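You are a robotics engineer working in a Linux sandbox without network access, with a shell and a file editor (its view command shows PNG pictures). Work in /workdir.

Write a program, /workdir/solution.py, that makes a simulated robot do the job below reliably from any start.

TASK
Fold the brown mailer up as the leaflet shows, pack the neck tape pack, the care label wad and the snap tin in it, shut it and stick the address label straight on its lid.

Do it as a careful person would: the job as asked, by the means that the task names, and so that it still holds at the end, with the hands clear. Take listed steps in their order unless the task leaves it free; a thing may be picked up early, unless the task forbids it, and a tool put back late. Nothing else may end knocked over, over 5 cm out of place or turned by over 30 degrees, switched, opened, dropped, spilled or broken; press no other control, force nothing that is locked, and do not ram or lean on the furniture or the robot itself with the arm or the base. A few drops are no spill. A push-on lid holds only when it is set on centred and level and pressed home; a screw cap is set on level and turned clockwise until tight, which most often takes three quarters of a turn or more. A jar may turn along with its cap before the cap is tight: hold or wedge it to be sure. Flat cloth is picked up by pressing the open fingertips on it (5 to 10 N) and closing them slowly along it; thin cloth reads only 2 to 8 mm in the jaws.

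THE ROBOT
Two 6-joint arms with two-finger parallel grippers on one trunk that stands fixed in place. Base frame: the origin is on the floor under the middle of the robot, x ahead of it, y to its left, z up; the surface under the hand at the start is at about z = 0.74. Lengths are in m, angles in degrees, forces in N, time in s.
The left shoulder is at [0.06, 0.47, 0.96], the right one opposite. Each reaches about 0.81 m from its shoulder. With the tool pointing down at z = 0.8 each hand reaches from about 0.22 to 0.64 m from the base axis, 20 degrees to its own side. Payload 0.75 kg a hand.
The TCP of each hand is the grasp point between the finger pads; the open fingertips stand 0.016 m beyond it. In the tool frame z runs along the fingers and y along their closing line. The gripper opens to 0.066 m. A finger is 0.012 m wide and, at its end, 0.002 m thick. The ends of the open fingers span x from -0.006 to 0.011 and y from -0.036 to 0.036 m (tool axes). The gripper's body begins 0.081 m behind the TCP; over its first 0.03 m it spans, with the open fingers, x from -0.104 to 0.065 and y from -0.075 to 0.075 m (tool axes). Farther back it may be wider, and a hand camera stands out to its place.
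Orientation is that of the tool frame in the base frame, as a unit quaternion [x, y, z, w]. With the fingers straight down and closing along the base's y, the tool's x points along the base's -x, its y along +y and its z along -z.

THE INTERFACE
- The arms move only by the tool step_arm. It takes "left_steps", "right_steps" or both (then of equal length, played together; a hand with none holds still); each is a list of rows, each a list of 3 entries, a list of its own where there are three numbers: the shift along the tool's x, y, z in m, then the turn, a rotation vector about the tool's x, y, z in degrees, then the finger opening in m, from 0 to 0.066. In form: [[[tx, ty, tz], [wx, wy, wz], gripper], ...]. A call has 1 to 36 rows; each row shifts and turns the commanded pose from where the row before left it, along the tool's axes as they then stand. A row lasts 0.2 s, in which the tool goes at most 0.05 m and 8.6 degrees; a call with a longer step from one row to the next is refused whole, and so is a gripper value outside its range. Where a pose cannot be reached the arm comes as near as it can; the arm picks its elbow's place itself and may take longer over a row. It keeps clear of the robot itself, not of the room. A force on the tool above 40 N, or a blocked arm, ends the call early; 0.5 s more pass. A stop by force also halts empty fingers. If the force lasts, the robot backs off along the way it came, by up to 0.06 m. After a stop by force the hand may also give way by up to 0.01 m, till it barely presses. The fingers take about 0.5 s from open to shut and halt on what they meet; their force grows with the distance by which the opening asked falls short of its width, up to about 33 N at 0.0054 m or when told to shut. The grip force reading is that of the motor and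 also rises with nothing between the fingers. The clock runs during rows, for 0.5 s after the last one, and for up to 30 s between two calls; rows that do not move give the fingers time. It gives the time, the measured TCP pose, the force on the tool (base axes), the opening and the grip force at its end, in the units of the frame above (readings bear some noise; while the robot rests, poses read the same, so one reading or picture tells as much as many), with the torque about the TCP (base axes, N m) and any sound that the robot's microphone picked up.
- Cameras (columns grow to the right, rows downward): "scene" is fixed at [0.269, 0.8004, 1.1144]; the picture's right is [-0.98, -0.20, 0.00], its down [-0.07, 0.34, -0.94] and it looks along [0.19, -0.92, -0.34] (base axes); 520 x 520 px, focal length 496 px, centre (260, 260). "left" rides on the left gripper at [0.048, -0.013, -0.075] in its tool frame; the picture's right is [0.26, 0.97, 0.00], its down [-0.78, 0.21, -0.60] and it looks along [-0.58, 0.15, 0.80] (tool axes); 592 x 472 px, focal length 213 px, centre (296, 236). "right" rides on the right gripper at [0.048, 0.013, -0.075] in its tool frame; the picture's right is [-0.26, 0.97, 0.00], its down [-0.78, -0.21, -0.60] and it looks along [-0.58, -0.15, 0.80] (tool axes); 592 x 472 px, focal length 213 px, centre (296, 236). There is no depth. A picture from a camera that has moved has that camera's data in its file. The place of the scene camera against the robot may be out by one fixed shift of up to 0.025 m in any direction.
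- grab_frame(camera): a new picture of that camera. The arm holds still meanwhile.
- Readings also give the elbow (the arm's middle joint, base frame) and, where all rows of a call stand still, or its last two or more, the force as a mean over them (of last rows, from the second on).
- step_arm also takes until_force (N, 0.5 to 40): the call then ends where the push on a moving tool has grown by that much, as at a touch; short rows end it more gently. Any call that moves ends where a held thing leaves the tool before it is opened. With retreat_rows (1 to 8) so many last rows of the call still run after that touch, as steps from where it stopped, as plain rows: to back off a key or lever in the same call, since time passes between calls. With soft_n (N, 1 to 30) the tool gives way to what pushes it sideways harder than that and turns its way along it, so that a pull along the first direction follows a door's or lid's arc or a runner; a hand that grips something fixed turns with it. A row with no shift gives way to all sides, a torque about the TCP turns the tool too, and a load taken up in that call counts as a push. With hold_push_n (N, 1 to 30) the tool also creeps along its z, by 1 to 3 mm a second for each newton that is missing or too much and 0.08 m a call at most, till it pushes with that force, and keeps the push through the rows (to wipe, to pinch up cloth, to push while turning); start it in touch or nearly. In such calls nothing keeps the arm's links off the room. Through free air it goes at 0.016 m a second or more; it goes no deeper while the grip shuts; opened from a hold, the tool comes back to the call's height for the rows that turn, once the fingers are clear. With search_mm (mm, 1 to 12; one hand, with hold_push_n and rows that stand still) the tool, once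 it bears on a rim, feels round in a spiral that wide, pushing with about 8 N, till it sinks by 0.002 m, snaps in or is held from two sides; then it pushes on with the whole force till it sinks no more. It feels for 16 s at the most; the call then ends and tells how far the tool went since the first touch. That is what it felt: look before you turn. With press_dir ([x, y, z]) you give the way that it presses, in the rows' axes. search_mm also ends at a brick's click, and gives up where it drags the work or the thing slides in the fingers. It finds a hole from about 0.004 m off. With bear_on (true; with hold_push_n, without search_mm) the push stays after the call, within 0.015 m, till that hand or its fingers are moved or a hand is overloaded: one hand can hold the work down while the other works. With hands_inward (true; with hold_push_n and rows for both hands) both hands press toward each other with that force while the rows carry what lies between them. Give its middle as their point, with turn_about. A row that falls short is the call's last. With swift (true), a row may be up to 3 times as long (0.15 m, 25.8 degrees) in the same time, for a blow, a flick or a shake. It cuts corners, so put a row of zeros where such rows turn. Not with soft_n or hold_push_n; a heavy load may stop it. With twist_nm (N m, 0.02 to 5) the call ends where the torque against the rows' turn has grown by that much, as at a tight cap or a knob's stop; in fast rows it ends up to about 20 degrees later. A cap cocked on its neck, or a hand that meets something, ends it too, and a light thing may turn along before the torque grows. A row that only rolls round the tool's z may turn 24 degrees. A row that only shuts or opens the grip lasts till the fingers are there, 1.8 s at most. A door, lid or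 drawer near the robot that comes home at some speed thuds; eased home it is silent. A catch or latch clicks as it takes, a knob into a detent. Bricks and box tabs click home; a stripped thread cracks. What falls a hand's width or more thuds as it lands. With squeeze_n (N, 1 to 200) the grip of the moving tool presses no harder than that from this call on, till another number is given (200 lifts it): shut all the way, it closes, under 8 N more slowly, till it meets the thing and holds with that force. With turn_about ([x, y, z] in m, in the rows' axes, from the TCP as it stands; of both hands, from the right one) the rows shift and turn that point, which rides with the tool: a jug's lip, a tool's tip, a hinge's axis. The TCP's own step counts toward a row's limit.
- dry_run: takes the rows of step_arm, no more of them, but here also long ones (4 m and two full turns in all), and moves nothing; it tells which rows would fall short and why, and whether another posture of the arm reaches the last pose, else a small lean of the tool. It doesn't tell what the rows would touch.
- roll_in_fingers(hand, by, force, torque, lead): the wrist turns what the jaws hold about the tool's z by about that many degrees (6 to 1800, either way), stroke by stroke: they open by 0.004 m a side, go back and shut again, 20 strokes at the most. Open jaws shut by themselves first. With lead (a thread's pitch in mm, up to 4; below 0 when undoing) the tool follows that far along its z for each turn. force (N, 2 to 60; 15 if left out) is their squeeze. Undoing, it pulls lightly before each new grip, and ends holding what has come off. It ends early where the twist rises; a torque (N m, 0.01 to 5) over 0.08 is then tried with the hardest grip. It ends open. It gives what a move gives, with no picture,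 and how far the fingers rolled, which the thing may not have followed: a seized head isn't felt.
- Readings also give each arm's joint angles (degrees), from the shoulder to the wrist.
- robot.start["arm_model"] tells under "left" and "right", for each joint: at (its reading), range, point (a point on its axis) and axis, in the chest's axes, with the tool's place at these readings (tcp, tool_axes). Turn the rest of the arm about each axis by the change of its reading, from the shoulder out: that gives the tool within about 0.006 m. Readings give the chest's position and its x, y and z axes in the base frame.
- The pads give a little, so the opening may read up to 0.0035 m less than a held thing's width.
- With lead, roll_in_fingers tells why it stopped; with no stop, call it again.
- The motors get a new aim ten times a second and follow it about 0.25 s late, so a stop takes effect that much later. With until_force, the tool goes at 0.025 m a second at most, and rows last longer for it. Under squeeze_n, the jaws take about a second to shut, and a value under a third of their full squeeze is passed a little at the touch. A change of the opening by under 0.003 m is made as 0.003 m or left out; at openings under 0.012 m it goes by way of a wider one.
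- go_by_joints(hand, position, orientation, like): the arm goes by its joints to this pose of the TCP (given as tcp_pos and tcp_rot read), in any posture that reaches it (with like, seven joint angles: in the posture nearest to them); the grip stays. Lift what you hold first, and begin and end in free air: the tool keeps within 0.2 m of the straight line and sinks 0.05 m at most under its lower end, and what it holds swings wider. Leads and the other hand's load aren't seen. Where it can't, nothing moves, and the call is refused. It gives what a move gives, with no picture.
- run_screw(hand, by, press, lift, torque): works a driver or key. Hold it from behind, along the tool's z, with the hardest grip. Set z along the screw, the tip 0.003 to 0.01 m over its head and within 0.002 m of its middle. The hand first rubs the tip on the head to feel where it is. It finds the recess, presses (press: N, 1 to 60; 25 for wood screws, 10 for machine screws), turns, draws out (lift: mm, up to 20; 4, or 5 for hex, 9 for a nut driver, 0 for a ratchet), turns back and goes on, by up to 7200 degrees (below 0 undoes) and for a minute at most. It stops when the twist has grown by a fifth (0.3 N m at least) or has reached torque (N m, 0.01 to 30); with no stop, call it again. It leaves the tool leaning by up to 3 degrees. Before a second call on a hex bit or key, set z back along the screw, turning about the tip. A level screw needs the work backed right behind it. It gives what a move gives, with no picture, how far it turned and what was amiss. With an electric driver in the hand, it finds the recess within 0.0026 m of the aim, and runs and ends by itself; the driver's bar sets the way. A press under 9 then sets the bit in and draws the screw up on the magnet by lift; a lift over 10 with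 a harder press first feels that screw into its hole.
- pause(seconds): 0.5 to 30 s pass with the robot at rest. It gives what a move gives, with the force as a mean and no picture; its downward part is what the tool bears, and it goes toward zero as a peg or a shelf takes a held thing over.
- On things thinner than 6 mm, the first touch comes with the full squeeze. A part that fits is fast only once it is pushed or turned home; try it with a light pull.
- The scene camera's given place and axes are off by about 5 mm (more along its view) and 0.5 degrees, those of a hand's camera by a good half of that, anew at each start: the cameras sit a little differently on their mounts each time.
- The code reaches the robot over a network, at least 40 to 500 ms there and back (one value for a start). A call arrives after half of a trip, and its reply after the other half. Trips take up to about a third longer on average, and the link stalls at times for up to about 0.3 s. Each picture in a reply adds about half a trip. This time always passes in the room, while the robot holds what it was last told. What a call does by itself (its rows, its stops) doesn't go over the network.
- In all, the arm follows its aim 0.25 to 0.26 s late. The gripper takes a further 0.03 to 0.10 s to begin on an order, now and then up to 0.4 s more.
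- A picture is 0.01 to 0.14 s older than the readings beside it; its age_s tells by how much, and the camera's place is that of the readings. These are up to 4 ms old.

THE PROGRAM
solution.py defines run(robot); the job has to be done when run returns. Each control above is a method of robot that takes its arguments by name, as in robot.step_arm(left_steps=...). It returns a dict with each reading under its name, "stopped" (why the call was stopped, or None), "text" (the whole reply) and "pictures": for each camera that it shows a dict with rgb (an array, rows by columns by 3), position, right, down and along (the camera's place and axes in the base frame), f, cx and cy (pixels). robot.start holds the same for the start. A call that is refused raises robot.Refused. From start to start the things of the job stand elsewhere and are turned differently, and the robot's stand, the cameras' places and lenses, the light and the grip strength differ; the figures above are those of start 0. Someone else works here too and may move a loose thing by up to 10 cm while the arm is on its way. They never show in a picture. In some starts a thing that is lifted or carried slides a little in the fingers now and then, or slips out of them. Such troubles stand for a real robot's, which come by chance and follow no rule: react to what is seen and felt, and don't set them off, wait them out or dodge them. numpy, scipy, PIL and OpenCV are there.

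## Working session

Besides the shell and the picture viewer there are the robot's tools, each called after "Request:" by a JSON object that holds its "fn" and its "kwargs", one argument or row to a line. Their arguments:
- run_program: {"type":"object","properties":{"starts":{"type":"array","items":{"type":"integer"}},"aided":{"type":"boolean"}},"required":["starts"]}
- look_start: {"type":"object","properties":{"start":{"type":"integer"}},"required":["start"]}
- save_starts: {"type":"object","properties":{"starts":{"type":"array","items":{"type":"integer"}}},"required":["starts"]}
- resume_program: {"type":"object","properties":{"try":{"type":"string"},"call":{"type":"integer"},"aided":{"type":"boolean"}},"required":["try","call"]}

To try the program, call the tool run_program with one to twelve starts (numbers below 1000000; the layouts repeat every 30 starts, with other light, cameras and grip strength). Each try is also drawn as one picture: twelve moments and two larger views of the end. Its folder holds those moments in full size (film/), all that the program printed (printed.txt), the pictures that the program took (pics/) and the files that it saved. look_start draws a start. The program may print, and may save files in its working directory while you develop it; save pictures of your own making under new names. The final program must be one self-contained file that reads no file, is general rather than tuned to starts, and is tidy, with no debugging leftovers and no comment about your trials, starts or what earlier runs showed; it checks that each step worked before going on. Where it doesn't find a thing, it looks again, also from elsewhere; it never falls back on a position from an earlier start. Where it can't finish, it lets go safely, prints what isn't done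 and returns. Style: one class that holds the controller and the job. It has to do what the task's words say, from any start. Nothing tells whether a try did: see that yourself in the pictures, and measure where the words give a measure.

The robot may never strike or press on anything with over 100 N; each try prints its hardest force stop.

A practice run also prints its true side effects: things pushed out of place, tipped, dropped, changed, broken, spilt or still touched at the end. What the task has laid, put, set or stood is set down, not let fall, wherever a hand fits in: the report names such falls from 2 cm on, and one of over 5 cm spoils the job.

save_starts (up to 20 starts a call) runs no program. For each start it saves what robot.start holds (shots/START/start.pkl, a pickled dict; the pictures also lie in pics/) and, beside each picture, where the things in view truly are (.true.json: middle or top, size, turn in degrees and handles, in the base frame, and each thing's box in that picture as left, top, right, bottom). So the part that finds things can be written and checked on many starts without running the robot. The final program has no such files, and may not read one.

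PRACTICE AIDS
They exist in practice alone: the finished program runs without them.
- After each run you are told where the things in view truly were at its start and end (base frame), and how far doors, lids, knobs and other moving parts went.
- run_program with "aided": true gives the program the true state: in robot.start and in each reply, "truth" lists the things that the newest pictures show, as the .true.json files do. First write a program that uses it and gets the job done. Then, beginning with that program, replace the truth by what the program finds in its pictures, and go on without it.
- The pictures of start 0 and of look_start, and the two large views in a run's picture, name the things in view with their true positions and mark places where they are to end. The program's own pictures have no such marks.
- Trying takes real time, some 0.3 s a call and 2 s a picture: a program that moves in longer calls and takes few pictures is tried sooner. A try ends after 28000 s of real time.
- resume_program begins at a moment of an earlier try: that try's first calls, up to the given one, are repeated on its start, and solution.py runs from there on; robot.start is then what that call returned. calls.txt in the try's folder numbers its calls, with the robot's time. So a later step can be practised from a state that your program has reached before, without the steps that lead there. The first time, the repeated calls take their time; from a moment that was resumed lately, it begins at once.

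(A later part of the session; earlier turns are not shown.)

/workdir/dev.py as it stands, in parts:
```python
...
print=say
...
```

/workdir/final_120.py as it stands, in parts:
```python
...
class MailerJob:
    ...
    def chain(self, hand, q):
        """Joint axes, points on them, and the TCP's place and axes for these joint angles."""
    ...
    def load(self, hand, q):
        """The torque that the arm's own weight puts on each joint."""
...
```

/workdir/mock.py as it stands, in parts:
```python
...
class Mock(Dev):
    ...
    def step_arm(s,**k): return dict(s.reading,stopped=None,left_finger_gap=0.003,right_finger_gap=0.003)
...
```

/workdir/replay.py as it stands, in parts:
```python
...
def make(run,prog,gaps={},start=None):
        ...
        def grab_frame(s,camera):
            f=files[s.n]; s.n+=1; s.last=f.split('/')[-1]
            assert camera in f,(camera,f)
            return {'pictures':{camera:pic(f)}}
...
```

```bash
cd /workdir; (timeout 550 python replay.py 120_start137 '{"front wall":[0]}' > dbg/r137.txt 2>&1 &  timeout 550 python replay.py 120_start148 '{"lid":[1,0,1,1]}' > dbg/r148.txt 2>&1; wait); cut -c1-250 dbg/r137.txt | tail -42; cut -c1-250 dbg/r148.txt | tail -40
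```

```text
  pinch lid 1 tip [106.3  66.  103.4] room [0.4207, 0.1459, 0.8434]
153_right.png fit 0.93 [315.   80.3   0.5] {'back': 63.0} -> {'back': 63.5}
163_right.png fit 0.65 [318.2  88.4  -2.7] {'floor': 3.0, 'back': 39.0, 'lift': 90.0} -> {'floor': 9.8, 'back': 46.8, 'lift': 84.1}
  pinch front wall 0 tip [-97.7 -40.  112.2] room [0.2187, 0.053, 0.8522]
177_right.png fit 0.8 [302.9  94.   -3.6] {'back': 65.0, 'lid': -5.0, 'front': 10.0, 'left wing': 15.0} -> {'back': 55.2, 'lid': 3.9, 'front': 3.2, 'left wing': 17.9}
194_right.png fit 0.95 [316.5  82.8  -3.1] {} -> {}
  pinch lid 1 tip [103.1  66.  104.8] room [0.4231, 0.1431, 0.8448]
204_right.png fit 0.75 [316.5  83.3  -3.1] {'back': 63.0} -> {'back': 60.5}
213_right.png fit 1.02 [315.   81.1  -2.9] {'floor': 21.0, 'back': 57.0, 'lift': 90.0} -> {'floor': 23.7, 'back': 57.3, 'lift': 85.7}
  pinch front wall 0 tip [-85.7 -40.  152.4] room [0.2274, 0.0455, 0.8924]
228_right.png fit 0.73 [317.5  81.1  -3.3] {'back': 60.0, 'lid': 5.0, 'front': 0.0, 'left wing': 10.0} -> {'back': 59.9, 'lid': 4.0, 'front': -1.5, 'left wing': 15.1}
  pinch lid 1 tip [103.1  66.  104.9] room [0.4242, 0.1411, 0.8449]
237_right.png fit 0.98 [318.7  83.8  -3.9] {'back': 63.0} -> {'back': 63.1}
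246_right.png fit 0.89 [319.7  82.4  -3.4] {'floor': 27.0, 'back': 63.0, 'lift': 90.0} -> {'floor': 26.9, 'back': 60.9, 'lift': 88.1}
  pinch front wall 0 tip [-83.6 -40.  159.4] room [0.2339, 0.0474, 0.8994]
260_right.png fit 0.76 [320.6  83.4  -4.1] {'back': 60.0, 'lid': 5.0, 'front': 0.0, 'left wing': 15.0} -> {'back': 60.1, 'lid': 4.2, 'front': -1.2, 'left wing': 15.3}
  pinch lid 1 tip [102.9  66.  104.9] room [0.428, 0.1418, 0.8449]
270_right.png fit 0.99 [322.9  85.6  -4.5] {'back': 63.0} -> {'back': 63.0}
279_right.png fit 0.89 [323.1  84.7  -3.7] {'floor': 27.0, 'back': 63.0, 'lift': 90.0} -> {'floor': 27.0, 'back': 60.6, 'lift': 88.5}
  pinch front wall 0 tip [-83.3 -40.  160.2] room [0.2373, 0.0502, 0.9002]
Traceback (most recent call last):
  File "/workdir/replay.py", line 42, in <module>
    for name,step in list(j.steps())[:2]: step()
                                          ~~~~^^
  File "final_120.py", line 1957, in persist
    step()
    ~~~~^^
  File "final_120.py", line 1947, in perform
    methodcaller(*call)(self)
    ~~~~~~~~~~~~~~~~~~~^^^^^^
  File "final_120.py", line 1407, in raise_walls
    self.take_front()
    ~~~~~~~~~~~~~~~^^
  File "final_120.py", line 1336, in take_front
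    self.pinch("right", "front wall")
    ~~~~~~~~~~^^^^^^^^^^^^^^^^^^^^^^^
  File "/workdir/replay.py", line 28, in pinch
    s.check(ok,'missed '+what)
    ~~~~~~~^^^^^^^^^^^^^^^^^^^
  File "final_120.py", line 1189, in check
    raise Setback(trouble)
<run_path>.Setback: missed front wall
  File "final_120.py", line 1953, in persist
    return step()
  File "final_120.py", line 1947, in perform
    methodcaller(*call)(self)
    ~~~~~~~~~~~~~~~~~~~^^^^^^
  File "final_120.py", line 1405, in raise_walls
    self.take_lid()
    ~~~~~~~~~~~~~^^
  File "final_120.py", line 1315, in take_lid
    self.pinch("left", "lid")
    ~~~~~~~~~~^^^^^^^^^^^^^^^
  File "/workdir/replay.py", line 28, in pinch
    s.check(ok,'missed '+what)
    ~~~~~~~^^^^^^^^^^^^^^^^^^^
  File "final_120.py", line 1189, in check
    raise Setback(trouble)
<run_path>.Setback: missed lid

During handling of the above exception, another exception occurred:

Traceback (most recent call last):
  File "/workdir/replay.py", line 42, in <module>
    for name,step in list(j.steps())[:2]: step()
                                          ~~~~^^
  File "final_120.py", line 1956, in persist
    self.observe(ranges)
    ~~~~~~~~~~~~^^^^^^^^
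  File "final_120.py", line 1179, in observe
    if self.glance(HANDS, ranges):
       ~~~~~~~~~~~^^^^^^^^^^^^^^^
  File "final_120.py", line 1163, in glance
    views, box, angles = [self.look(camera) for camera in cameras], self.box, dict(self.angles)
                          ~~~~~~~~~^^^^^^^^
  File "final_120.py", line 715, in look
    view = dict(self.robot.grab_frame(camera=camera)["pictures"][camera], camera=camera)
                ~~~~~~~~~~~~~~~~~~~~~^^^^^^^^^^^^^^^
  File "/workdir/replay.py", line 15, in grab_frame
    assert camera in f,(camera,f)
           ^^^^^^^^^^^
AssertionError: ('left', 'runs/120_start148/pics/308_right.png')
```

```bash
cd /workdir; head -20 dbg/r137.txt | cut -c1-200; echo; grep -v "^ *File\|^    \|Traceback" dbg/r148.txt | cut -c1-330 | head -30
cat > solution.py <<'Q'
def run(robot):
    def tell(r, tag):
        print(tag, r['right_tcp_pos'], r['right_finger_gap'], r['left_finger_gap'], r['right_wrist_force'])
        for t in r.get('truth') or []:
            if 'mailer' in t['name']: print('  ', {k: v for k, v in t.items() if k in ('name', 'centre', 'yaw', 'tilt', 'now')}) if abs(t.get('now', 9)) > 1 else 0
    tell(robot.grab_frame(camera='scene'), 'before')
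    robot.grab_frame(camera='right')
    r = robot.step_arm(right_steps=[[[0, 0, 0], [0, 0, 0], 0]] * 2, squeeze_n=200)
    print(r['right_finger_gap'], r['stopped'])
    tell(robot.grab_frame(camera='scene'), 'after')
    robot.grab_frame(camera='right')
Q
```

```text
063_right.png fit 0.93 [344.6 127.9  18.9] {} -> {}
083_right.png fit 1.08 [317.5  77.3   1.9] {} -> {}
102_right.png fit 1.02 [312.   78.3   1.6] {} -> {}
109_left.png fit 0.96 [311.3  78.7   1.4] {} -> {}
120_left.png fit 0.93 [313.   80.3   0.1] {'left wing': 20.0} -> {'left wing': 2.7}
122_left.png fit 0.92 [313.2  80.    0.2] {} -> {}
130_left.png fit 0.91 [314.   80.6  -0.4] {'left wing': 20.0} -> {'left wing': 27.2}
  pinch lid's wing 1 tip [168.6  97.2  46. ] room [0.4832, 0.1766, 0.786]
  pinch lid 1 tip [106.3  66.  103.4] room [0.4207, 0.1459, 0.8434]
153_right.png fit 0.93 [315.   80.3   0.5] {'back': 63.0} -> {'back': 63.5}
163_right.png fit 0.65 [318.2  88.4  -2.7] {'floor': 3.0, 'back': 39.0, 'lift': 90.0} -> {'floor': 9.8, 'back': 46.8, 'lift': 84.1}
  pinch front wall 0 tip [-97.7 -40.  112.2] room [0.2187, 0.053, 0.8522]
177_right.png fit 0.8 [302.9  94.   -3.6] {'back': 65.0, 'lid': -5.0, 'front': 10.0, 'left wing': 15.0} -> {'back': 55.2, 'lid': 3.9, 'front': 3.2, 'left wing': 17.9}
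194_right.png fit 0.95 [316.5  82.8  -3.1] {} -> {}
  pinch lid 1 tip [103.1  66.  104.8] room [0.4231, 0.1431, 0.8448]
204_right.png fit 0.75 [316.5  83.3  -3.1] {'back': 63.0} -> {'back': 60.5}
213_right.png fit 1.02 [315.   81.1  -2.9] {'floor': 21.0, 'back': 57.0, 'lift': 90.0} -> {'floor': 23.7, 'back': 57.3, 'lift': 85.7}
  pinch front wall 0 tip [-85.7 -40.  152.4] room [0.2274, 0.0455, 0.8924]
228_right.png fit 0.73 [317.5  81.1  -3.3] {'back': 60.0, 'lid': 5.0, 'front': 0.0, 'left wing': 10.0} -> {'back': 59.9, 'lid': 4.0, 'front': -1.5, 'left wing': 15.1}
  pinch lid 1 tip [103.1  66.  104.9] room [0.4242, 0.1411, 0.8449]

060_right.png fit 0.99 [365.7 -42.3 -36.7] {} -> {}
079_right.png fit 0.97 [315.  -64.  -12.7] {} -> {}
098_right.png fit 0.94 [309.  -62.8  -1. ] {} -> {}
105_left.png fit 0.96 [308.  -62.2  -1.2] {} -> {}
113_left.png fit 0.93 [308.9 -62.1  -2. ] {'left wing': 20.0} -> {'left wing': -0.9}
116_left.png fit 0.85 [308.8 -62.   -2. ] {} -> {}
123_left.png fit 0.94 [309.8 -61.6  -2.4] {'left wing': 20.0} -> {'left wing': -0.3}
125_left.png fit 0.98 [309.9 -62.   -2.4] {} -> {}
133_left.png fit 0.91 [310.8 -60.7  -3.1] {'left wing': 20.0} -> {'left wing': 15.5}
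  pinch lid's wing 1 tip [168.6  97.2  46. ] room [0.4843, 0.0273, 0.786]
  pinch lid 1 tip [106.3  66.  103.4] room [0.4205, -0.0005, 0.8434]
156_right.png fit 0.9 [315.1 -64.1  -7.2] {'back': 58.0} -> {'back': 66.9}
167_right.png fit 0.55 [321.1 -75.6  -5. ] {'floor': 21.0, 'back': 57.0, 'lift': 90.0} -> {'floor': 21.1, 'back': 61.2, 'lift': 78.3}
  pinch front wall 1 tip [-89.5 -40.  136.1] room [0.2284, -0.1076, 0.8761]
173_right.png fit 0.18 [325.5 -69.9  -6.9] {'front': 85.0} -> {'front': 80.1}
175_right.png fit 0.26 [318.3 -74.1  -5.5] {'front': 140.0} -> {'front': 138.8}
186_right.png fit 0.21 [329.  -77.1  -7.4] {'front': 70.0, 'back': 60.0} -> {'front': 61.3, 'back': 65.4}
212_right.png fit 0.76 [312.6 -84.9  -1.9] {'front': 70.0, 'back': 90.0, 'lid': -35.0, 'left front ear': -55.0, 'left back ear': 0.0, 'right front ear': -60.0, 'right back ear': -30.0} -> {'front': 67.0, 'back': 78.0, 'lid': -20.7, 'left front ear': -49.5, 'left back ear': -13.1, 'right front ear': -64.3, 'right back ear': -14.4
221_right.png fit 0.77 [312.7 -85.   -1.7] {'back': 80.0, 'lid': -25.0, 'front': 10.0, 'left wing': 5.0} -> {'back': 77.2, 'lid': -19.9, 'front': 18.6, 'left wing': 3.9}
237_right.png fit 0.83 [329.9 -79.5   0.5] {} -> {}
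257_right.png fit 0.46 [327.9 -79.7  -1.4] {} -> {}
273_right.png fit 0.44 [327.  -81.9  -0.9] {} -> {}
273_right.png fit 0.44 [327.  -82.2  -0.9] {} -> {}
277_right.png fit 0.54 [326.9 -80.9  -0.8] {} -> {}
293_right.png fit 0.43 [327.1 -81.6  -0.6] {} -> {}
293_right.png fit 0.43 [327.1 -81.5  -0.5] {} -> {}
297_right.png fit 0.52 [326.6 -81.7  -0.4] {} -> {}
  pinch lid 0 tip [ 97.8  66.  105.3] room [0.4249, -0.0164, 0.8453]
<run_path>.Setback: missed lid
```

Request:
{"fn": "resume_program", "kwargs": {
  "try": "120_start137",
  "call": 176,
  "aided": true
}}

```text
start 137: the program crashed; ended at 414 s after 1 calls; force stops 0; side effects: tp box lid is still touched; tp box left dust is still touched; picture: runs/123_start137/film.png
truly, at the start (base frame, m): brown mailer middle [0.351, 0.128, 0.741], turned -71.0 degrees; neck tape pack middle [0.351, 0.501, 0.756], turned 11.0 degrees; brown mailer inside top [0.355, 0.13, 0.743], turned -71.0 degrees; care label wad middle [0.383, 0.367, 0.757], turned 18.0 degrees; snap tin middle [0.371, 0.433, 0.757], turned 14.0 degrees; address label middle [0.364, -0.214, 0.816], turned -67.0 degrees; brown mailer right front ear middle [0.307, -0.009, 0.741], turned to -0.0 degrees (shut 90.0, open 0.0); brown mailer front wall middle [0.268, 0.099, 0.741], turned to 0.0 degrees (shut 90.0, open 0.0); brown mailer right outer wall middle [0.392, 0.01, 0.741], turned to -0.0 degrees (shut 90.0, open 0.0); brown mailer right wall top middle [0.404, -0.023, 0.741], turned to 0.0 degrees (shut 90.0, open 0.0); brown mailer right inner wall middle [0.415, -0.055, 0.741], turned to 0.0 degrees (shut 90.0, open 0.0); brown mailer right back ear middle [0.471, 0.048, 0.741], turned to 0.0 degrees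 (shut 90.0, open 0.0); brown mailer left front ear middle [0.231, 0.208, 0.741], turned to -0.0 degrees (shut 90.0, open 0.0); brown mailer back wall middle [0.434, 0.157, 0.741], turned to -0.0 degrees (shut 90.0, open 0.0); brown mailer left outer wall middle [0.31, 0.246, 0.741], turned to -0.0 degrees (shut 90.0, open 0.0); label feeder middle [0.42, -0.191, 0.777], turned -67.0 degrees
truly, at the end (base frame, m): brown mailer middle [0.328, 0.087, 0.851], turned -92.0 degrees; neck tape pack middle [0.351, 0.501, 0.756], turned 11.0 degrees; brown mailer inside top [0.332, 0.087, 0.85], turned -92.0 degrees; care label wad middle [0.383, 0.367, 0.757], turned 18.0 degrees; snap tin middle [0.371, 0.433, 0.757], turned 14.0 degrees; address label middle [0.364, -0.214, 0.816], turned -67.0 degrees; brown mailer left lid wing middle [0.476, 0.186, 0.9], turned to 6.8 degrees (shut 90.0, open 0.0); brown mailer lid middle [0.473, 0.081, 0.898], turned to -1.3 degrees (shut 90.0, open 0.0); brown mailer front wall middle [0.248, 0.09, 0.888], turned to 0.2 degrees (shut 90.0, open 0.0); brown mailer left back ear middle [0.408, 0.199, 0.845], turned to -1.2 degrees (shut 90.0, open 0.0); brown mailer right front ear middle [0.245, -0.024, 0.888], turned to 1.0 degrees (shut 90.0, open 0.0); brown mailer tuck flap middle [0.539, 0.078, 0.947], turned to 0.0 degrees (shut 90.0, open 0.0); brown mailer back wall middle [0.404, 0.084, 0.846], turned to 62.8 degrees (shut 90.0, open 0.0); brown mailer left outer wall middle [0.333, 0.212, 0.851], turned to 0.3 degrees (shut 90.0, open 0.0); brown mailer left wall top middle [0.335, 0.247, 0.851], turned to -0.0 degrees (shut 90.0, open 0.0); brown mailer right outer wall middle [0.322, -0.038, 0.851], turned to -0.0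 degrees (shut 90.0, open 0.0)
truly, parts that move: brown mailer right front ear turns from 90 (shut) to 0 (open) degrees: -0 at the start, -0 to 1.4 on the way, 1 at the end; brown mailer front wall turns from 90 (shut) to 0 (open) degrees: 0 at the start, 0 to 0.2 on the way, 0.2 at the end; brown mailer right outer wall turns from 90 (shut) to 0 (open) degrees: -0 at the start, -1.2 to 0.7 on the way, -0 at the end; brown mailer right wall top turns from 90 (shut) to 0 (open) degrees: 0 at the start, 0 to 1.2 on the way, 1 at the end; brown mailer right inner wall turns from 90 (shut) to 0 (open) degrees: 0 at the start, 0 to 1.3 on the way, 1.1 at the end; brown mailer right back ear turns from 90 (shut) to 0 (open) degrees: 0 at the start, -0.9 to 0.1 on the way, -0.9 at the end; brown mailer left front ear turns from 90 (shut) to 0 (open) degrees: -0 at the start, -0 to 0.3 on the way, 0.3 at the end; brown mailer back wall turns from 90 (shut) to 0 (open) degrees: -0 at the start, -0 to 135.1 on the way, 62.8 at the end
Traceback (most recent call last):
  File "solution.py", line 6, in run
    tell(robot.grab_frame(camera='scene'), 'before')
    ~~~~^^^^^^^^^^^^^^^^^^^^^^^^^^^^^^^^^^^^^^^^^^^^
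  File "solution.py", line 3, in tell
    print(tag, r['right_tcp_pos'], r['right_finger_gap'], r['left_finger_gap'], r['right_wrist_force'])
               ~^^^^^^^^^^^^^^^^^
KeyError: 'right_tcp_pos'
```

```bash
cd /workdir; cat > solution.py <<'Q'
def run(robot):
    print(robot.start['text'])
    robot.grab_frame(camera='scene'); robot.grab_frame(camera='right')
    r = robot.step_arm(right_steps=[[[0, 0, 0], [0, 0, 0], 0]] * 2, squeeze_n=200)
    print(r['right_finger_gap'], r['stopped'], r['right_tcp_pos'])
    robot.grab_frame(camera='scene'); robot.grab_frame(camera='right')
Q
sed -n 172,182p runs/120_start137/calls.txt
```

```text
172 401.0 s step_arm
173 408.8 s step_arm
174 409.3 s grab_frame
175 410.1 s grab_frame
176 412.8 s step_arm
177 414.6 s step_arm
178 415.9 s step_arm
179 417.4 s step_arm
180 419.4 s step_arm
181 421.6 s step_arm
182 422.8 s step_arm
```

Request:
{"fn": "resume_program", "kwargs": {
  "try": "120_start137",
  "call": 176
}}

```text
start 137: the program ran to its end; ended at 418 s after 5 calls; force stops 0; side effects: tp box lid is still touched; tp box left dust is still touched; picture: runs/124_start137/film.png
truly, at the start (base frame, m): brown mailer middle [0.351, 0.128, 0.741], turned -71.0 degrees; neck tape pack middle [0.351, 0.501, 0.756], turned 11.0 degrees; brown mailer inside top [0.355, 0.13, 0.743], turned -71.0 degrees; care label wad middle [0.383, 0.367, 0.757], turned 18.0 degrees; snap tin middle [0.371, 0.433, 0.757], turned 14.0 degrees; address label middle [0.364, -0.214, 0.816], turned -67.0 degrees; brown mailer right front ear middle [0.307, -0.009, 0.741], turned to -0.0 degrees (shut 90.0, open 0.0); brown mailer front wall middle [0.268, 0.099, 0.741], turned to 0.0 degrees (shut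 90.0, open 0.0); brown mailer right outer wall middle [0.392, 0.01, 0.741], turned to -0.0 degrees (shut 90.0, open 0.0); brown mailer right wall top middle [0.404, -0.023, 0.741], turned to 0.0 degrees (shut 90.0, open 0.0); brown mailer right inner wall middle [0.415, -0.055, 0.741], turned to 0.0 degrees (shut 90.0, open 0.0); brown mailer right back ear middle [0.471, 0.048, 0.741], turned to 0.0 degrees (shut 90.0, open 0.0); brown mailer left front ear middle [0.231, 0.208, 0.741], turned to -0.0 degrees (shut 90.0, open 0.0); brown mailer back wall middle [0.434, 0.157, 0.741], turned to -0.0 degrees (shut 90.0, open 0.0); brown mailer left outer wall middle [0.31, 0.246, 0.741], turned to -0.0 degrees (shut 90.0, open 0.0); label feeder middle [0.42, -0.191, 0.777], turned -67.0 degrees
truly, at the end (base frame, m): brown mailer middle [0.328, 0.087, 0.851], turned -92.0 degrees; neck tape pack middle [0.351, 0.501, 0.756], turned 11.0 degrees; brown mailer inside top [0.332, 0.087, 0.85], turned -92.0 degrees; care label wad middle [0.383, 0.367, 0.757], turned 18.0 degrees; snap tin middle [0.371, 0.433, 0.757], turned 14.0 degrees; address label middle [0.364, -0.214, 0.816], turned -67.0 degrees; brown mailer left lid wing middle [0.476, 0.186, 0.9], turned to 6.8 degrees (shut 90.0, open 0.0); brown mailer lid middle [0.473, 0.081, 0.898], turned to -1.3 degrees (shut 90.0, open 0.0); brown mailer front wall middle [0.249, 0.091, 0.888], turned to 0.2 degrees (shut 90.0, open 0.0); brown mailer left back ear middle [0.408, 0.199, 0.844], turned to -1.2 degrees (shut 90.0, open 0.0); brown mailer right front ear middle [0.245, -0.024, 0.888], turned to 1.0 degrees (shut 90.0, open 0.0); brown mailer tuck flap middle [0.54, 0.078, 0.947], turned to 0.0 degrees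 (shut 90.0, open 0.0); brown mailer back wall middle [0.404, 0.084, 0.846], turned to 62.8 degrees (shut 90.0, open 0.0); brown mailer left outer wall middle [0.333, 0.212, 0.851], turned to 0.3 degrees (shut 90.0, open 0.0); brown mailer left wall top middle [0.335, 0.247, 0.851], turned to -0.0 degrees (shut 90.0, open 0.0); brown mailer right outer wall middle [0.322, -0.038, 0.851], turned to -0.0 degrees (shut 90.0, open 0.0)
truly, parts that move: brown mailer right front ear turns from 90 (shut) to 0 (open) degrees: -0 at the start, -0 to 1 on the way, 1 at the end; brown mailer front wall turns from 90 (shut) to 0 (open) degrees: 0 at the start, 0 to 0.2 on the way, 0.2 at the end; brown mailer right outer wall turns from 90 (shut) to 0 (open) degrees: -0 at the start, -0 to -0 on the way, -0 at the end; brown mailer right wall top turns from 90 (shut) to 0 (open) degrees: 0 at the start, 0 to 0 on the way, 0 at the end; brown mailer right inner wall turns from 90 (shut) to 0 (open) degrees: 0 at the start, 0 to 0 on the way, 0 at the end; brown mailer right back ear turns from 90 (shut) to 0 (open) degrees: 0 at the start, 0 to 0 on the way, 0 at the end; brown mailer left front ear turns from 90 (shut) to 0 (open) degrees: -0 at the start, -0 to -0 on the way, -0 at the end; brown mailer back wall turns from 90 (shut) to 0 (open) degrees: -0 at the start, -0 to 62.8 on the way, 62.8 at the end
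time_s: 412.8
left_tcp_pos: [0.4738, 0.1539, 0.8916]
left_tcp_rot: [0.69, -0.458, 0.017, 0.561]
left_wrist_force: [-4.5, 2.1, 1.0]
left_torque: [0.09, -0.08, 0.02]
left_finger_gap: 0.002
left_grasp_force: 22.8
left_joint angles: [17.2, 50.7, 0.0, 66.8, 64.2, 92.2, 113.8]
left_elbow: [0.3183, 0.39, 1.104]
right_tcp_pos: [0.1733, 0.0513, 0.9395]
right_tcp_rot: [0.642, -0.619, 0.209, -0.401]
right_wrist_force: [0.5, -5.9, 1.6]
right_torque: [-0.15, 0.01, -0.19]
right_finger_gap: 0.0661
right_grasp_force: 0.1
right_joint angles: [94.8, 30.2, 0.0, 85.8, -60.3, 64.5, 31.1]
right_elbow: [0.0428, -0.2681, 1.189]
right joints allow a turn about the tool's z of: [140.0, -200.0]
chest position: [0.0, -0.0001, 0.9599]
chest axes: [[1.0, 0.0, 0.0], [0.0, 1.0, 0.0], [0.0, 0.0, 1.0]]
0.0 None [0.1746, 0.0532, 0.9395]
```

```bash
cd /workdir; cat > t_h.py <<'Q'
import pickle,glob,numpy as np
from replay import *
for run in('120_start137','120_start148'):
  g,j=make(run,'final_120.py',start=run.split('start')[1])
  for f in sorted(glob.glob(f'dbg/hang_{run}_*.pkl')):
    views,box,angles,aim=pickle.load(open(f,'rb'))
    for v in views:
        h=v['camera']; place,axes=j.mount[h]; eye,ax=v['pose']; turn=ax@axes.T; tip=eye-turn@place+0.016*turn[:,2]
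        print(f[9:],h,'q',v['q'],'tip',1000*tip,'aim',1000*aim[h][0],'off',1000*(tip-aim[h][0]),g['rotvec'](turn@aim[h][1].T),'wrist',1000*j.chain(h,v['q'])[1][3])
Q
python t_h.py; sed -n 125,133p runs/121_start137/trace.txt; ls runs/124_start137 runs/124_start137/pics
```

```text
120_start137_163.pkl left q [ 16.3  46.8  74.1  65.6  88.7 111.4] tip [461.2 147.  898.5] aim [462.7 147.7 898.2] off [-1.5 -0.8  0.4] [-0.1  0.1 -0.3] wrist [556.4 325.1 967.1]
120_start137_163.pkl right q [ 95.2  26.3  91.2 -58.   61.7  29.7] tip [182.5  28.9 932.9] aim [185.2  26.6 935.4] off [-2.7  2.3 -2.5] [ 0.2 -0.1  0.2] wrist [  19.2  -19.2 1063.7]
120_start137_213.pkl left q [ 17.3  50.7  66.6  64.1  92.3 114.1] tip [465.8 139.6 897. ] aim [468.3 141.1 898.2] off [-2.4 -1.6 -1.1] [ 0.1  0.1 -0.3] wrist [572.6 310.7 966.2]
120_start137_213.pkl right q [ 98.5  24.   82.9 -50.6  69.7  24. ] tip [147.1  34.4 982.6] aim [186.8  37.8 940. ] off [-39.7  -3.4  42.6] [1.4 0.6 2.1] wrist [  -8.5  -11.5 1122.7]
120_start137_246.pkl left q [ 17.3  51.7  64.   63.9  93.3 115.1] tip [469.9 138.8 898.9] aim [471.2 139.5 898.2] off [-1.3 -0.7  0.7] [ 0.1 -0.  -0.2] wrist [578.5 308.8 968.1]
120_start137_246.pkl right q [ 99.8  26.9  82.1 -55.1  71.9  27.4] tip [147.   38.4 975.1] aim [183.6  40.5 933.1] off [-36.6  -2.   42. ] [1.4 0.7 1.9] wrist [ -20.4   -4.1 1102.8]
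120_start137_279.pkl left q [ 17.2  53.   61.6  63.6  94.4 115.8] tip [473.3 139.5 897.9] aim [476.  139.6 898.2] off [-2.8 -0.  -0.3] [ 0.1 -0.1 -0.3] wrist [584.  308.  967.4]
120_start137_279.pkl right q [ 99.6  28.   79.7 -54.6  73.   26.4] tip [147.8  43.5 977.7] aim [187.7  43.7 933.6] off [-39.9  -0.2  44.1] [1.3 0.4 1.9] wrist [ -20.1    2.9 1105.6]
120_start148_167.pkl left q [ 29.9  67.8  32.8  76.9  84.7 139. ] tip [468.1 -19.3 890.5] aim [470.5 -17.1 898.2] off [-2.4 -2.2 -7.7] [-0.7 -1.   6.1] wrist [576.2 173.5 963. ]
120_start148_167.pkl right q [ 98.7   9.2 117.8 -61.7  69.2  39.1] tip [179.9 -96.  934.1] aim [179.2 -99.9 935.4] off [ 0.7  3.9 -1.3] [ 0.2 -0.2  0.1] wrist [   7.7 -127.1 1066.4]
161 t372 crease_back>crease lx2 [-23.   64.8  68.9] F[-4  6 29] g2.0 
162 t383 crease>wait lx0 [-24.4  65.1  67.8] F[-5  4 28] g2.3 rx0 [ -20.  -191.1  172.5] F[ 2  2 -2] g66.1 
163 t386 raise_walls>crease_back lx10 [ 77.8  65.1 113.1] F[-8  3  3] g2.0 
164 t388 crease_back>grip lx2 [ 78.9  64.9 113.3] F[-8  2  2] g40.0 
165 t390 raise_walls>crease_back lx4 [ 99.7 131.7 151.7] F[-2  0 -6] g40.0 
166 t396 stand_by>travel lx26 [-19.8 192.1 168.3] F[ 6 -2 -1] g66.1 
167 t397 stand_by>travel rx2 [ -19.9 -191.5  173.1] F[ 0  1 -2] g66.1 
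runs/124_start137:
calls.txt
film
film.png
pics
printed.txt
solution.py

runs/124_start137/pics:
217_scene.json
217_scene.png
218_right.json
218_right.png
220_scene.json
220_scene.png
221_right.json
221_right.png
```

```bash
cd /workdir; cat > solution.py <<'Q'
def run(robot):
    print(robot.start['text'])
    print(robot.start['stopped'])
    robot.grab_frame(camera='scene'); robot.grab_frame(camera='right')
Q
grep -v crease runs/121_start148/out.txt | cut -c1-220 | tail -28
```

```text
[78] see box [0.313, -0.067, 0.742] 4 t0  | l[-21.2 193.5 170.1] F[ 5 -5 -1] r[ -13.3 -186.4  170.7] F[ 6  2 -2]
      fit 0.95 [318.2 -64.1   3.8] {}
    STAGE 'raise_walls') [318.2 -64.1   3.8] ('left ease', 0)
[84] see box [0.312, -0.068, 0.742] 4 t0  | l[183.5 123.1  49.4] F[-7  4  2] r[163.6 -30.7   8. ] F[ 3  4 15]
      fit 0.97 [317.  -63.2   3.8] {}
[90] see box [0.314, -0.068, 0.742] 3 t0 lw=14 | l[179.5 103.6  68.5] F[ 11 -10  -2] r[163.7 -31.4   8. ] F[ 0 -3 18]
      fit 0.91 [318.5 -62.7   3. ] {'left wing': 13.2}
    pinch lid's wing 2.2
[103] up l[ 46.7 100.1 127.7] F[ 7 -8 -5] r[-32.9 -24.6   6.3] F[-1  2 14]
    pinch lid 2.2
[109] see box [0.31, -0.067, 0.741] 5 t0 B=60 L=3 lw=6 | l[112.3  59.  104.3] F[ 8 -5  0] r[-30.6 -24.3   6.3] F[-1  1 14]
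      fit 0.95 [315.2 -62.3   5. ] {'back': 61.3}
[113] 138 l[-18.3  65.3  90.2] F[-1 -2 13] r[ -19.8 -189.2  171. ] F[ 6  3 -2]
[117] see box [0.316, -0.064, 0.848] 6 t20 B=58 L=-1 lfe=1? lbe=-1 rbe=-1? lo=1 lw=8 | l[150.6  61.6 157.9] F[-6  2  1] r[-131.6  -49.7  194.1] F[0 2 4]
      fit 0 [316.1 -62.    6.6] {'floor': 20.0, 'back': 56.0, 'lift': 88.7}
    pinch front wall 2.9
[122] see box [0.319, -0.063, 0.744] 6 t2 F=90 B=62 L=-3 lfe=1? lbe=-1 rbe=-1 lo=1? lw=7 | l[116.3  59.8 101. ] F[10 -2 -2] r[-26.5 -42.2  44. ] F[-2  0 -4]
      fit 0.61 [323.4 -57.7   5.7] {'front': 91.0}
[124] see box [0.322, -0.064, 0.741] 6 t0 F=135 B=62 L=-4 lfe=1? lbe=-1 rbe=-1 lo=1? lw=7 | l[113.3  59.7 102.4] F[ 8 -2 -3] r[  1.1 -40.2  33.2] F[2 7 3]
      fit 0.68 [327.4 -58.5   6.3] {'front': 134.7}
[132] front deep l[113.3  60.1 104.6] F[ 5  1 -1] r[ 13.  -39.   23.2] F[-5 -3  1]
[136] see box [0.318, -0.065, 0.743] 5 t1 F=93? B=60 L=-4 lfe=1? lbe=-1 rfe=-34 rbe=-1? lw=7 | l[111.6  57.9 104.9] F[ 2 -1 -2] r[ -15.4 -190.9  170.5] F[ 6  2 -1]
      fit 0.7 [325.2 -57.8   5.9] {'front': 89.9, 'back': 60.5}
    slip 1.374237170662096
[151] back deep l[-25.1  62.5  71.3] F[-4  4 13] r[ -21.8 -189.5  171.6] F[ 2  1 -2]
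[159] see box [0.317, -0.06, 0.741] 5 t0 F=93? B=87? L=-28? lfe=-34 lbe=-43? rfe=-34 rbe=-43? lw=10 | l[-19.7 189.9 168.7] F[1 1 2] r[ -16.2 -190.9  172.2] F[1 2 0]
      fit 0.88 [321.5 -56.6   5.3] {'front': 93.5, 'back': 87.8, 'lid': -28.4, 'left front ear': -34.3, 'left back ear': -43.1, 'right front ear': -34.6, 'right back ear': -45.4}
MARK walls call 159 t 326.1
```

Request:
{"fn": "resume_program", "kwargs": {
  "try": "120_start137",
  "call": 131
}}

```text
start 137: the program ran to its end; ended at 304 s after 2 calls; force stops 0; side effects: tp box lid is still touched; tp box left dust is still touched; picture: runs/125_start137/film.png
truly, at the start (base frame, m): brown mailer middle [0.351, 0.128, 0.741], turned -71.0 degrees; neck tape pack middle [0.351, 0.501, 0.756], turned 11.0 degrees; brown mailer inside top [0.355, 0.13, 0.743], turned -71.0 degrees; care label wad middle [0.383, 0.367, 0.757], turned 18.0 degrees; snap tin middle [0.371, 0.433, 0.757], turned 14.0 degrees; address label middle [0.364, -0.214, 0.816], turned -67.0 degrees; brown mailer right front ear middle [0.307, -0.009, 0.741], turned to -0.0 degrees (shut 90.0, open 0.0); brown mailer front wall middle [0.268, 0.099, 0.741], turned to 0.0 degrees (shut 90.0, open 0.0); brown mailer right outer wall middle [0.392, 0.01, 0.741], turned to -0.0 degrees (shut 90.0, open 0.0); brown mailer right wall top middle [0.404, -0.023, 0.741], turned to 0.0 degrees (shut 90.0, open 0.0); brown mailer right inner wall middle [0.415, -0.055, 0.741], turned to 0.0 degrees (shut 90.0, open 0.0); brown mailer right back ear middle [0.471, 0.048, 0.741], turned to 0.0 degrees (shut 90.0, open 0.0); brown mailer left front ear middle [0.231, 0.208, 0.741], turned to -0.0 degrees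 (shut 90.0, open 0.0); brown mailer back wall middle [0.434, 0.157, 0.741], turned to -0.0 degrees (shut 90.0, open 0.0); brown mailer left outer wall middle [0.31, 0.246, 0.741], turned to -0.0 degrees (shut 90.0, open 0.0); label feeder middle [0.42, -0.191, 0.777], turned -67.0 degrees
truly, at the end (base frame, m): brown mailer middle [0.314, 0.109, 0.834], turned -95.0 degrees; neck tape pack middle [0.351, 0.501, 0.756], turned 11.0 degrees; brown mailer inside top [0.318, 0.108, 0.835], turned -95.0 degrees; care label wad middle [0.383, 0.367, 0.757], turned 18.0 degrees; snap tin middle [0.371, 0.433, 0.757], turned 14.0 degrees; address label middle [0.364, -0.214, 0.816], turned -67.0 degrees; brown mailer left lid wing middle [0.469, 0.196, 0.902], turned to 6.8 degrees (shut 90.0, open 0.0); brown mailer right front ear middle [0.221, 0.0, 0.848], turned to 0.0 degrees (shut 90.0, open 0.0); brown mailer lid middle [0.461, 0.092, 0.891], turned to -2.4 degrees (shut 90.0, open 0.0); brown mailer front wall middle [0.23, 0.114, 0.857], turned to 0.2 degrees (shut 90.0, open 0.0); brown mailer tuck flap middle [0.527, 0.082, 0.94], turned to 0.0 degrees (shut 90.0, open 0.0); brown mailer left back ear middle [0.402, 0.216, 0.847], turned to -0.6 degrees (shut 90.0, open 0.0); brown mailer back wall middle [0.393, 0.102, 0.839], turned to 53.6 degrees (shut 90.0, open 0.0); brown mailer right outer wall middle [0.303, -0.015, 0.824], turned to -1.2 degrees (shut 90.0, open 0.0); brown mailer right wall top middle [0.3, -0.05, 0.821], turned to 0.1 degrees (shut 90.0, open 0.0); brown mailer left outer wall middle [0.325, 0.233, 0.843], turned to -0.4 degrees (shut 90.0, open 0.0)
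truly, parts that move: brown mailer right front ear turns from 90 (shut) to 0 (open) degrees: -0 at the start, -0 to -0 on the way, 0 at the end; brown mailer front wall turns from 90 (shut) to 0 (open) degrees: 0 at the start, 0 to 0.2 on the way, 0.2 at the end; brown mailer right outer wall turns from 90 (shut) to 0 (open) degrees: -0 at the start, -1.2 to -0 on the way, -1.2 at the end; brown mailer right wall top turns from 90 (shut) to 0 (open) degrees: 0 at the start, 0 to 0.1 on the way, 0.1 at the end; brown mailer right inner wall turns from 90 (shut) to 0 (open) degrees: 0 at the start, 0 to 0 on the way, 0 at the end; brown mailer right back ear turns from 90 (shut) to 0 (open) degrees: 0 at the start, -0.6 to 0.1 on the way, -0.6 at the end; brown mailer left front ear turns from 90 (shut) to 0 (open) degrees: -0 at the start, -0 to 0.3 on the way, 0.3 at the end; brown mailer back wall turns from 90 (shut) to 0 (open) degrees: -0 at the start, -0 to 134.5 on the way, 53.6 at the end
time_s: 302.1
left_tcp_pos: [0.4675, 0.162, 0.8932]
left_tcp_rot: [0.701, -0.437, 0.037, 0.562]
left_wrist_force: [-4.3, 1.9, 1.1]
left_torque: [0.09, -0.09, 0.02]
left_finger_gap: 0.002
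left_grasp_force: 22.8
left_joint angles: [16.2, 46.9, 0.0, 74.4, 65.6, 88.6, 111.1]
left_elbow: [0.3093, 0.397, 1.122]
right_tcp_pos: [0.1603, 0.0515, 0.8726]
right_tcp_rot: [0.614, -0.566, 0.302, -0.46]
right_wrist_force: [2.4, -8.1, 2.8]
right_torque: [-0.03, 0.21, 0.1]
right_finger_gap: 0.0661
right_grasp_force: 0.1
right_joint angles: [99.2, 43.2, 0.0, 85.3, -74.1, 72.2, 44.3]
right_elbow: [0.0198, -0.2251, 1.138]
right hand out of reach, approached as far as the arm can: row 7 (row 7: the arm would meet the robot's body; short by 0.01 m and 3.0 degrees)
right joints allow a turn about the tool's z of: [130.0, -10.0]
chest position: [0.0, -0.0001, 0.9599]
chest axes: [[1.0, 0.0, 0.0], [0.0, 1.0, 0.0], [0.0, 0.0, 1.0]]
None
```

Request:
{"fn": "resume_program", "kwargs": {
  "try": "120_start148",
  "call": 139
}}

```text
start 148: the program ran to its end; ended at 273 s after 2 calls; force stops 0; side effects: tp box front is still touched; tp box lid is still touched; tp box left dust is still touched; picture: runs/126_start148/film.png
truly, at the start (base frame, m): brown mailer middle [0.362, -0.047, 0.741], turned -127.0 degrees; neck tape pack middle [0.362, 0.19, 0.756], turned 159.0 degrees; brown mailer inside top [0.365, -0.049, 0.743], turned -127.0 degrees; care label wad middle [0.405, 0.321, 0.757], turned 166.0 degrees; snap tin middle [0.381, 0.259, 0.757], turned 162.0 degrees; address label middle [0.413, -0.361, 0.816], turned -115.0 degrees; brown mailer right outer wall middle [0.286, -0.147, 0.741], turned to -0.0 degrees (shut 90.0, open 0.0); brown mailer right back ear middle [0.362, -0.191, 0.741], turned to 0.0 degrees (shut 90.0, open 0.0); brown mailer right wall top middle [0.265, -0.174, 0.741], turned to 0.0 degrees (shut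 90.0, open 0.0); brown mailer right front ear middle [0.224, -0.086, 0.741], turned to -0.0 degrees (shut 90.0, open 0.0); brown mailer back wall middle [0.432, -0.1, 0.741], turned to -0.0 degrees (shut 90.0, open 0.0); brown mailer right inner wall middle [0.245, -0.202, 0.741], turned to 0.0 degrees (shut 90.0, open 0.0); brown mailer front wall middle [0.292, 0.006, 0.741], turned to 0.0 degrees (shut 90.0, open 0.0); brown mailer right lid wing middle [0.438, -0.237, 0.741], turned to 0.0 degrees (shut 90.0, open 0.0); brown mailer lid middle [0.501, -0.152, 0.741], turned to -0.0 degrees (shut 90.0, open 0.0); brown mailer left outer wall middle [0.438, 0.053, 0.741], turned to -0.0 degrees (shut 90.0, open 0.0)
truly, at the end (base frame, m): brown mailer middle [0.327, -0.095, 0.839], turned -91.0 degrees; neck tape pack middle [0.362, 0.19, 0.756], turned 159.0 degrees; brown mailer inside top [0.331, -0.095, 0.839], turned -91.0 degrees; care label wad middle [0.405, 0.321, 0.757], turned 166.0 degrees; snap tin middle [0.381, 0.259, 0.757], turned 162.0 degrees; address label middle [0.413, -0.361, 0.816], turned -115.0 degrees; brown mailer left lid wing middle [0.476, 0.005, 0.898], turned to 2.8 degrees (shut 90.0, open 0.0); brown mailer front wall middle [0.245, -0.094, 0.869], turned to 7.3 degrees (shut 90.0, open 0.0); brown mailer left back ear middle [0.407, 0.018, 0.843], turned to 0.0 degrees (shut 90.0, open 0.0); brown mailer lid middle [0.474, -0.1, 0.895], turned to -1.4 degrees (shut 90.0, open 0.0); brown mailer tuck flap middle [0.539, -0.103, 0.945], turned to 0.0 degrees (shut 90.0, open 0.0); brown mailer back wall middle [0.406, -0.097, 0.842], turned to 56.3 degrees (shut 90.0, open 0.0); brown mailer left front ear middle [0.249, 0.021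, 0.871], turned to 0.4 degrees (shut 90.0, open 0.0); brown mailer left outer wall middle [0.33, 0.03, 0.841], turned to 0.1 degrees (shut 90.0, open 0.0); brown mailer right outer wall middle [0.324, -0.22, 0.836], turned to 0.2 degrees (shut 90.0, open 0.0); brown mailer left wall top middle [0.331, 0.065, 0.842], turned to 0.2 degrees (shut 90.0, open 0.0)
truly, parts that move: brown mailer right outer wall turns from 90 (shut) to 0 (open) degrees: -0 at the start, -0 to 0.5 on the way, 0.2 at the end; brown mailer right back ear turns from 90 (shut) to 0 (open) degrees: 0 at the start, 0 to 0 on the way, 0 at the end; brown mailer right wall top turns from 90 (shut) to 0 (open) degrees: 0 at the start, 0 to 0 on the way, 0 at the end; brown mailer right front ear turns from 90 (shut) to 0 (open) degrees: -0 at the start, -0 to 0.8 on the way, 0.8 at the end; brown mailer back wall turns from 90 (shut) to 0 (open) degrees: -0 at the start, -0.1 to 127.5 on the way, 56.3 at the end; brown mailer right inner wall turns from 90 (shut) to 0 (open) degrees: 0 at the start, 0 to 0 on the way, -0 at the end; brown mailer front wall turns from 90 (shut) to 0 (open) degrees: 0 at the start, 0 to 7.3 on the way, 7.3 at the end; brown mailer right lid wing turns from 90 (shut) to 0 (open) degrees: 0 at the start, 0 to 0.1 on the way, 0.1 at the end
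time_s: 272.8
left_tcp_pos: [0.4867, 0.0004, 0.9138]
left_tcp_rot: [0.688, -0.383, 0.023, 0.616]
left_wrist_force: [-0.6, 0.6, 0.6]
left_mean force: [-0.61, 0.15, 0.8]
left_torque: [0.17, 0.02, -0.18]
left_finger_gap: 0.0025
left_grasp_force: 20.8
left_joint angles: [30.0, 67.4, 0.0, 33.7, 76.9, 84.5, 138.6]
left_elbow: [0.3197, 0.3201, 1.0201]
right_tcp_pos: [0.2141, -0.0993, 0.8933]
right_tcp_rot: [0.639, -0.56, 0.312, -0.425]
right_wrist_force: [0.3, -3.5, 3.7]
right_mean force: [0.49, -2.9, 2.57]
right_torque: [-0.06, -0.06, 0.15]
right_finger_gap: 0.0029
right_grasp_force: 21.3
right_joint angles: [93.6, 19.2, 0.0, 124.5, -80.3, 63.9, 54.3]
right_elbow: [0.0501, -0.315, 1.224]
right joints allow a turn about the tool's z of: [120.0, -230.0]
chest position: [0.0, 0.0001, 0.9601]
chest axes: [[1.0, 0.0, 0.0], [0.0, 1.0, 0.0], [0.0, 0.0, 1.0]]
None
```

```bash
cd /workdir; grep -l "out of reach" runs/*/out.txt | tr '\n' ' '; echo; grep -h "out of reach" runs/*/out.txt | cut -c1-200 | tail -20; echo; grep -h "  text" runs/1[01]*/out.txt | sed 's/text [0-9]* //' | sed 's/[0-9.]\+/N/g' | sort | uniq -c | sort -rn | head -20; echo; grep -h "fit .*{'front': [0-9.]*}" runs/1[012]*/out.txt | awk '{print $2}' | sort -n | tr '\n' ' '; echo;  grep -h "fit .*{'front': [0-9.]*, 'back': [0-9.]*}" runs/1[012]*/out.txt | awk '{print $2}' | sort -n | tr '\n' ' '; echo; grep -h "fit .*{'back': [0-9.]*}" runs/1[012]*/out.txt | awk '{print $2}' | sort -n | tr '\n' ' '
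```

```text
runs/015_start5/out.txt runs/032_start5/out.txt runs/046_start5/out.txt runs/082_start8/out.txt 
  text 46 left hand out of reach, approached as far as the arm can: row 3 (row 3: the arm would meet the robot's body; short by 0.017 m and 0.0 degrees)
  text 47 left hand out of reach, approached as far as the arm can: row 1 (row 1: the arm would meet the robot's body; short by 0.008 m and 0.0 degrees)
  text 50 left hand out of reach, approached as far as the arm can: row 1 (row 1: the arm would meet the robot's body; short by 0.003 m and 0.0 degrees)
  text 143 left hand out of reach, approached as far as the arm can: row 3 (row 3: the arm would meet the robot's body; short by 0.007 m and 1.0 degrees)
  text 85 right hand out of reach, approached as far as the arm can: row 6 (row 6: the arm would meet the robot's body; short by 0.007 m and 2.0 degrees)
  text 105 right hand out of reach, approached as far as the arm can: row 7 (row 7: the arm would meet the robot's body; short by 0.01 m and 3.0 degrees)

     90   heard: click, click

0.38 0.47 0.49 0.49 0.51 0.55 0.56 0.58 0.6 0.61 0.61 0.61 0.61 0.61 0.61 0.62 0.62 0.62 0.62 0.62 0.62 0.62 0.62 0.62 0.63 0.64 0.64 0.64 0.65 0.65 0.65 0.66 0.66 0.66 0.66 0.67 0.67 0.67 0.67 0.67 0.67 0.67 0.67 0.68 0.68 0.68 0.68 0.68 0.68 0.68 0.68 0.69 0.69 0.69 0.69 0.69 0.69 0.7 0.7 0.7 0.7 0.7 0.7 0.7 0.7 0.7 0.71 0.71 0.71 0.71 0.71 0.71 0.72 0.72 0.72 0.72 0.72 0.73 0.73 0.74 0.74 0.74 0.75 0.76 0.76 0.76 0.76 0.76 0.77 0.77 0.77 0.77 0.79 0.79 0.79 0.8 0.8 0.81 0.83 0.86 0.89 
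0.5 0.53 0.53 0.55 0.57 0.58 0.59 0.59 0.59 0.6 0.6 0.61 0.61 0.61 0.62 0.62 0.62 0.64 0.64 0.64 0.65 0.65 0.65 0.65 0.66 0.66 0.67 0.67 0.67 0.67 0.68 0.68 0.68 0.68 0.69 0.69 0.7 0.7 0.72 0.72 0.73 0.73 0.74 0.75 0.75 0.75 0.77 0.78 0.85 0.86 
0.81 0.85 0.85 0.87 0.91 0.91 0.91 0.91 0.91 0.91 0.91 0.92 0.92 0.93 0.93 0.93 0.93 0.93 0.93 0.93 0.93 0.93 0.94 0.94 0.94 0.95 0.95 0.95 0.95 0.95 0.95 0.96 0.96 0.96 0.96 0.96 0.96 0.96 0.96 0.96 0.96 0.97 0.97 0.97 0.97 0.97 0.97 0.98 0.98 0.98 0.99 0.99 1.0 1.01 
```

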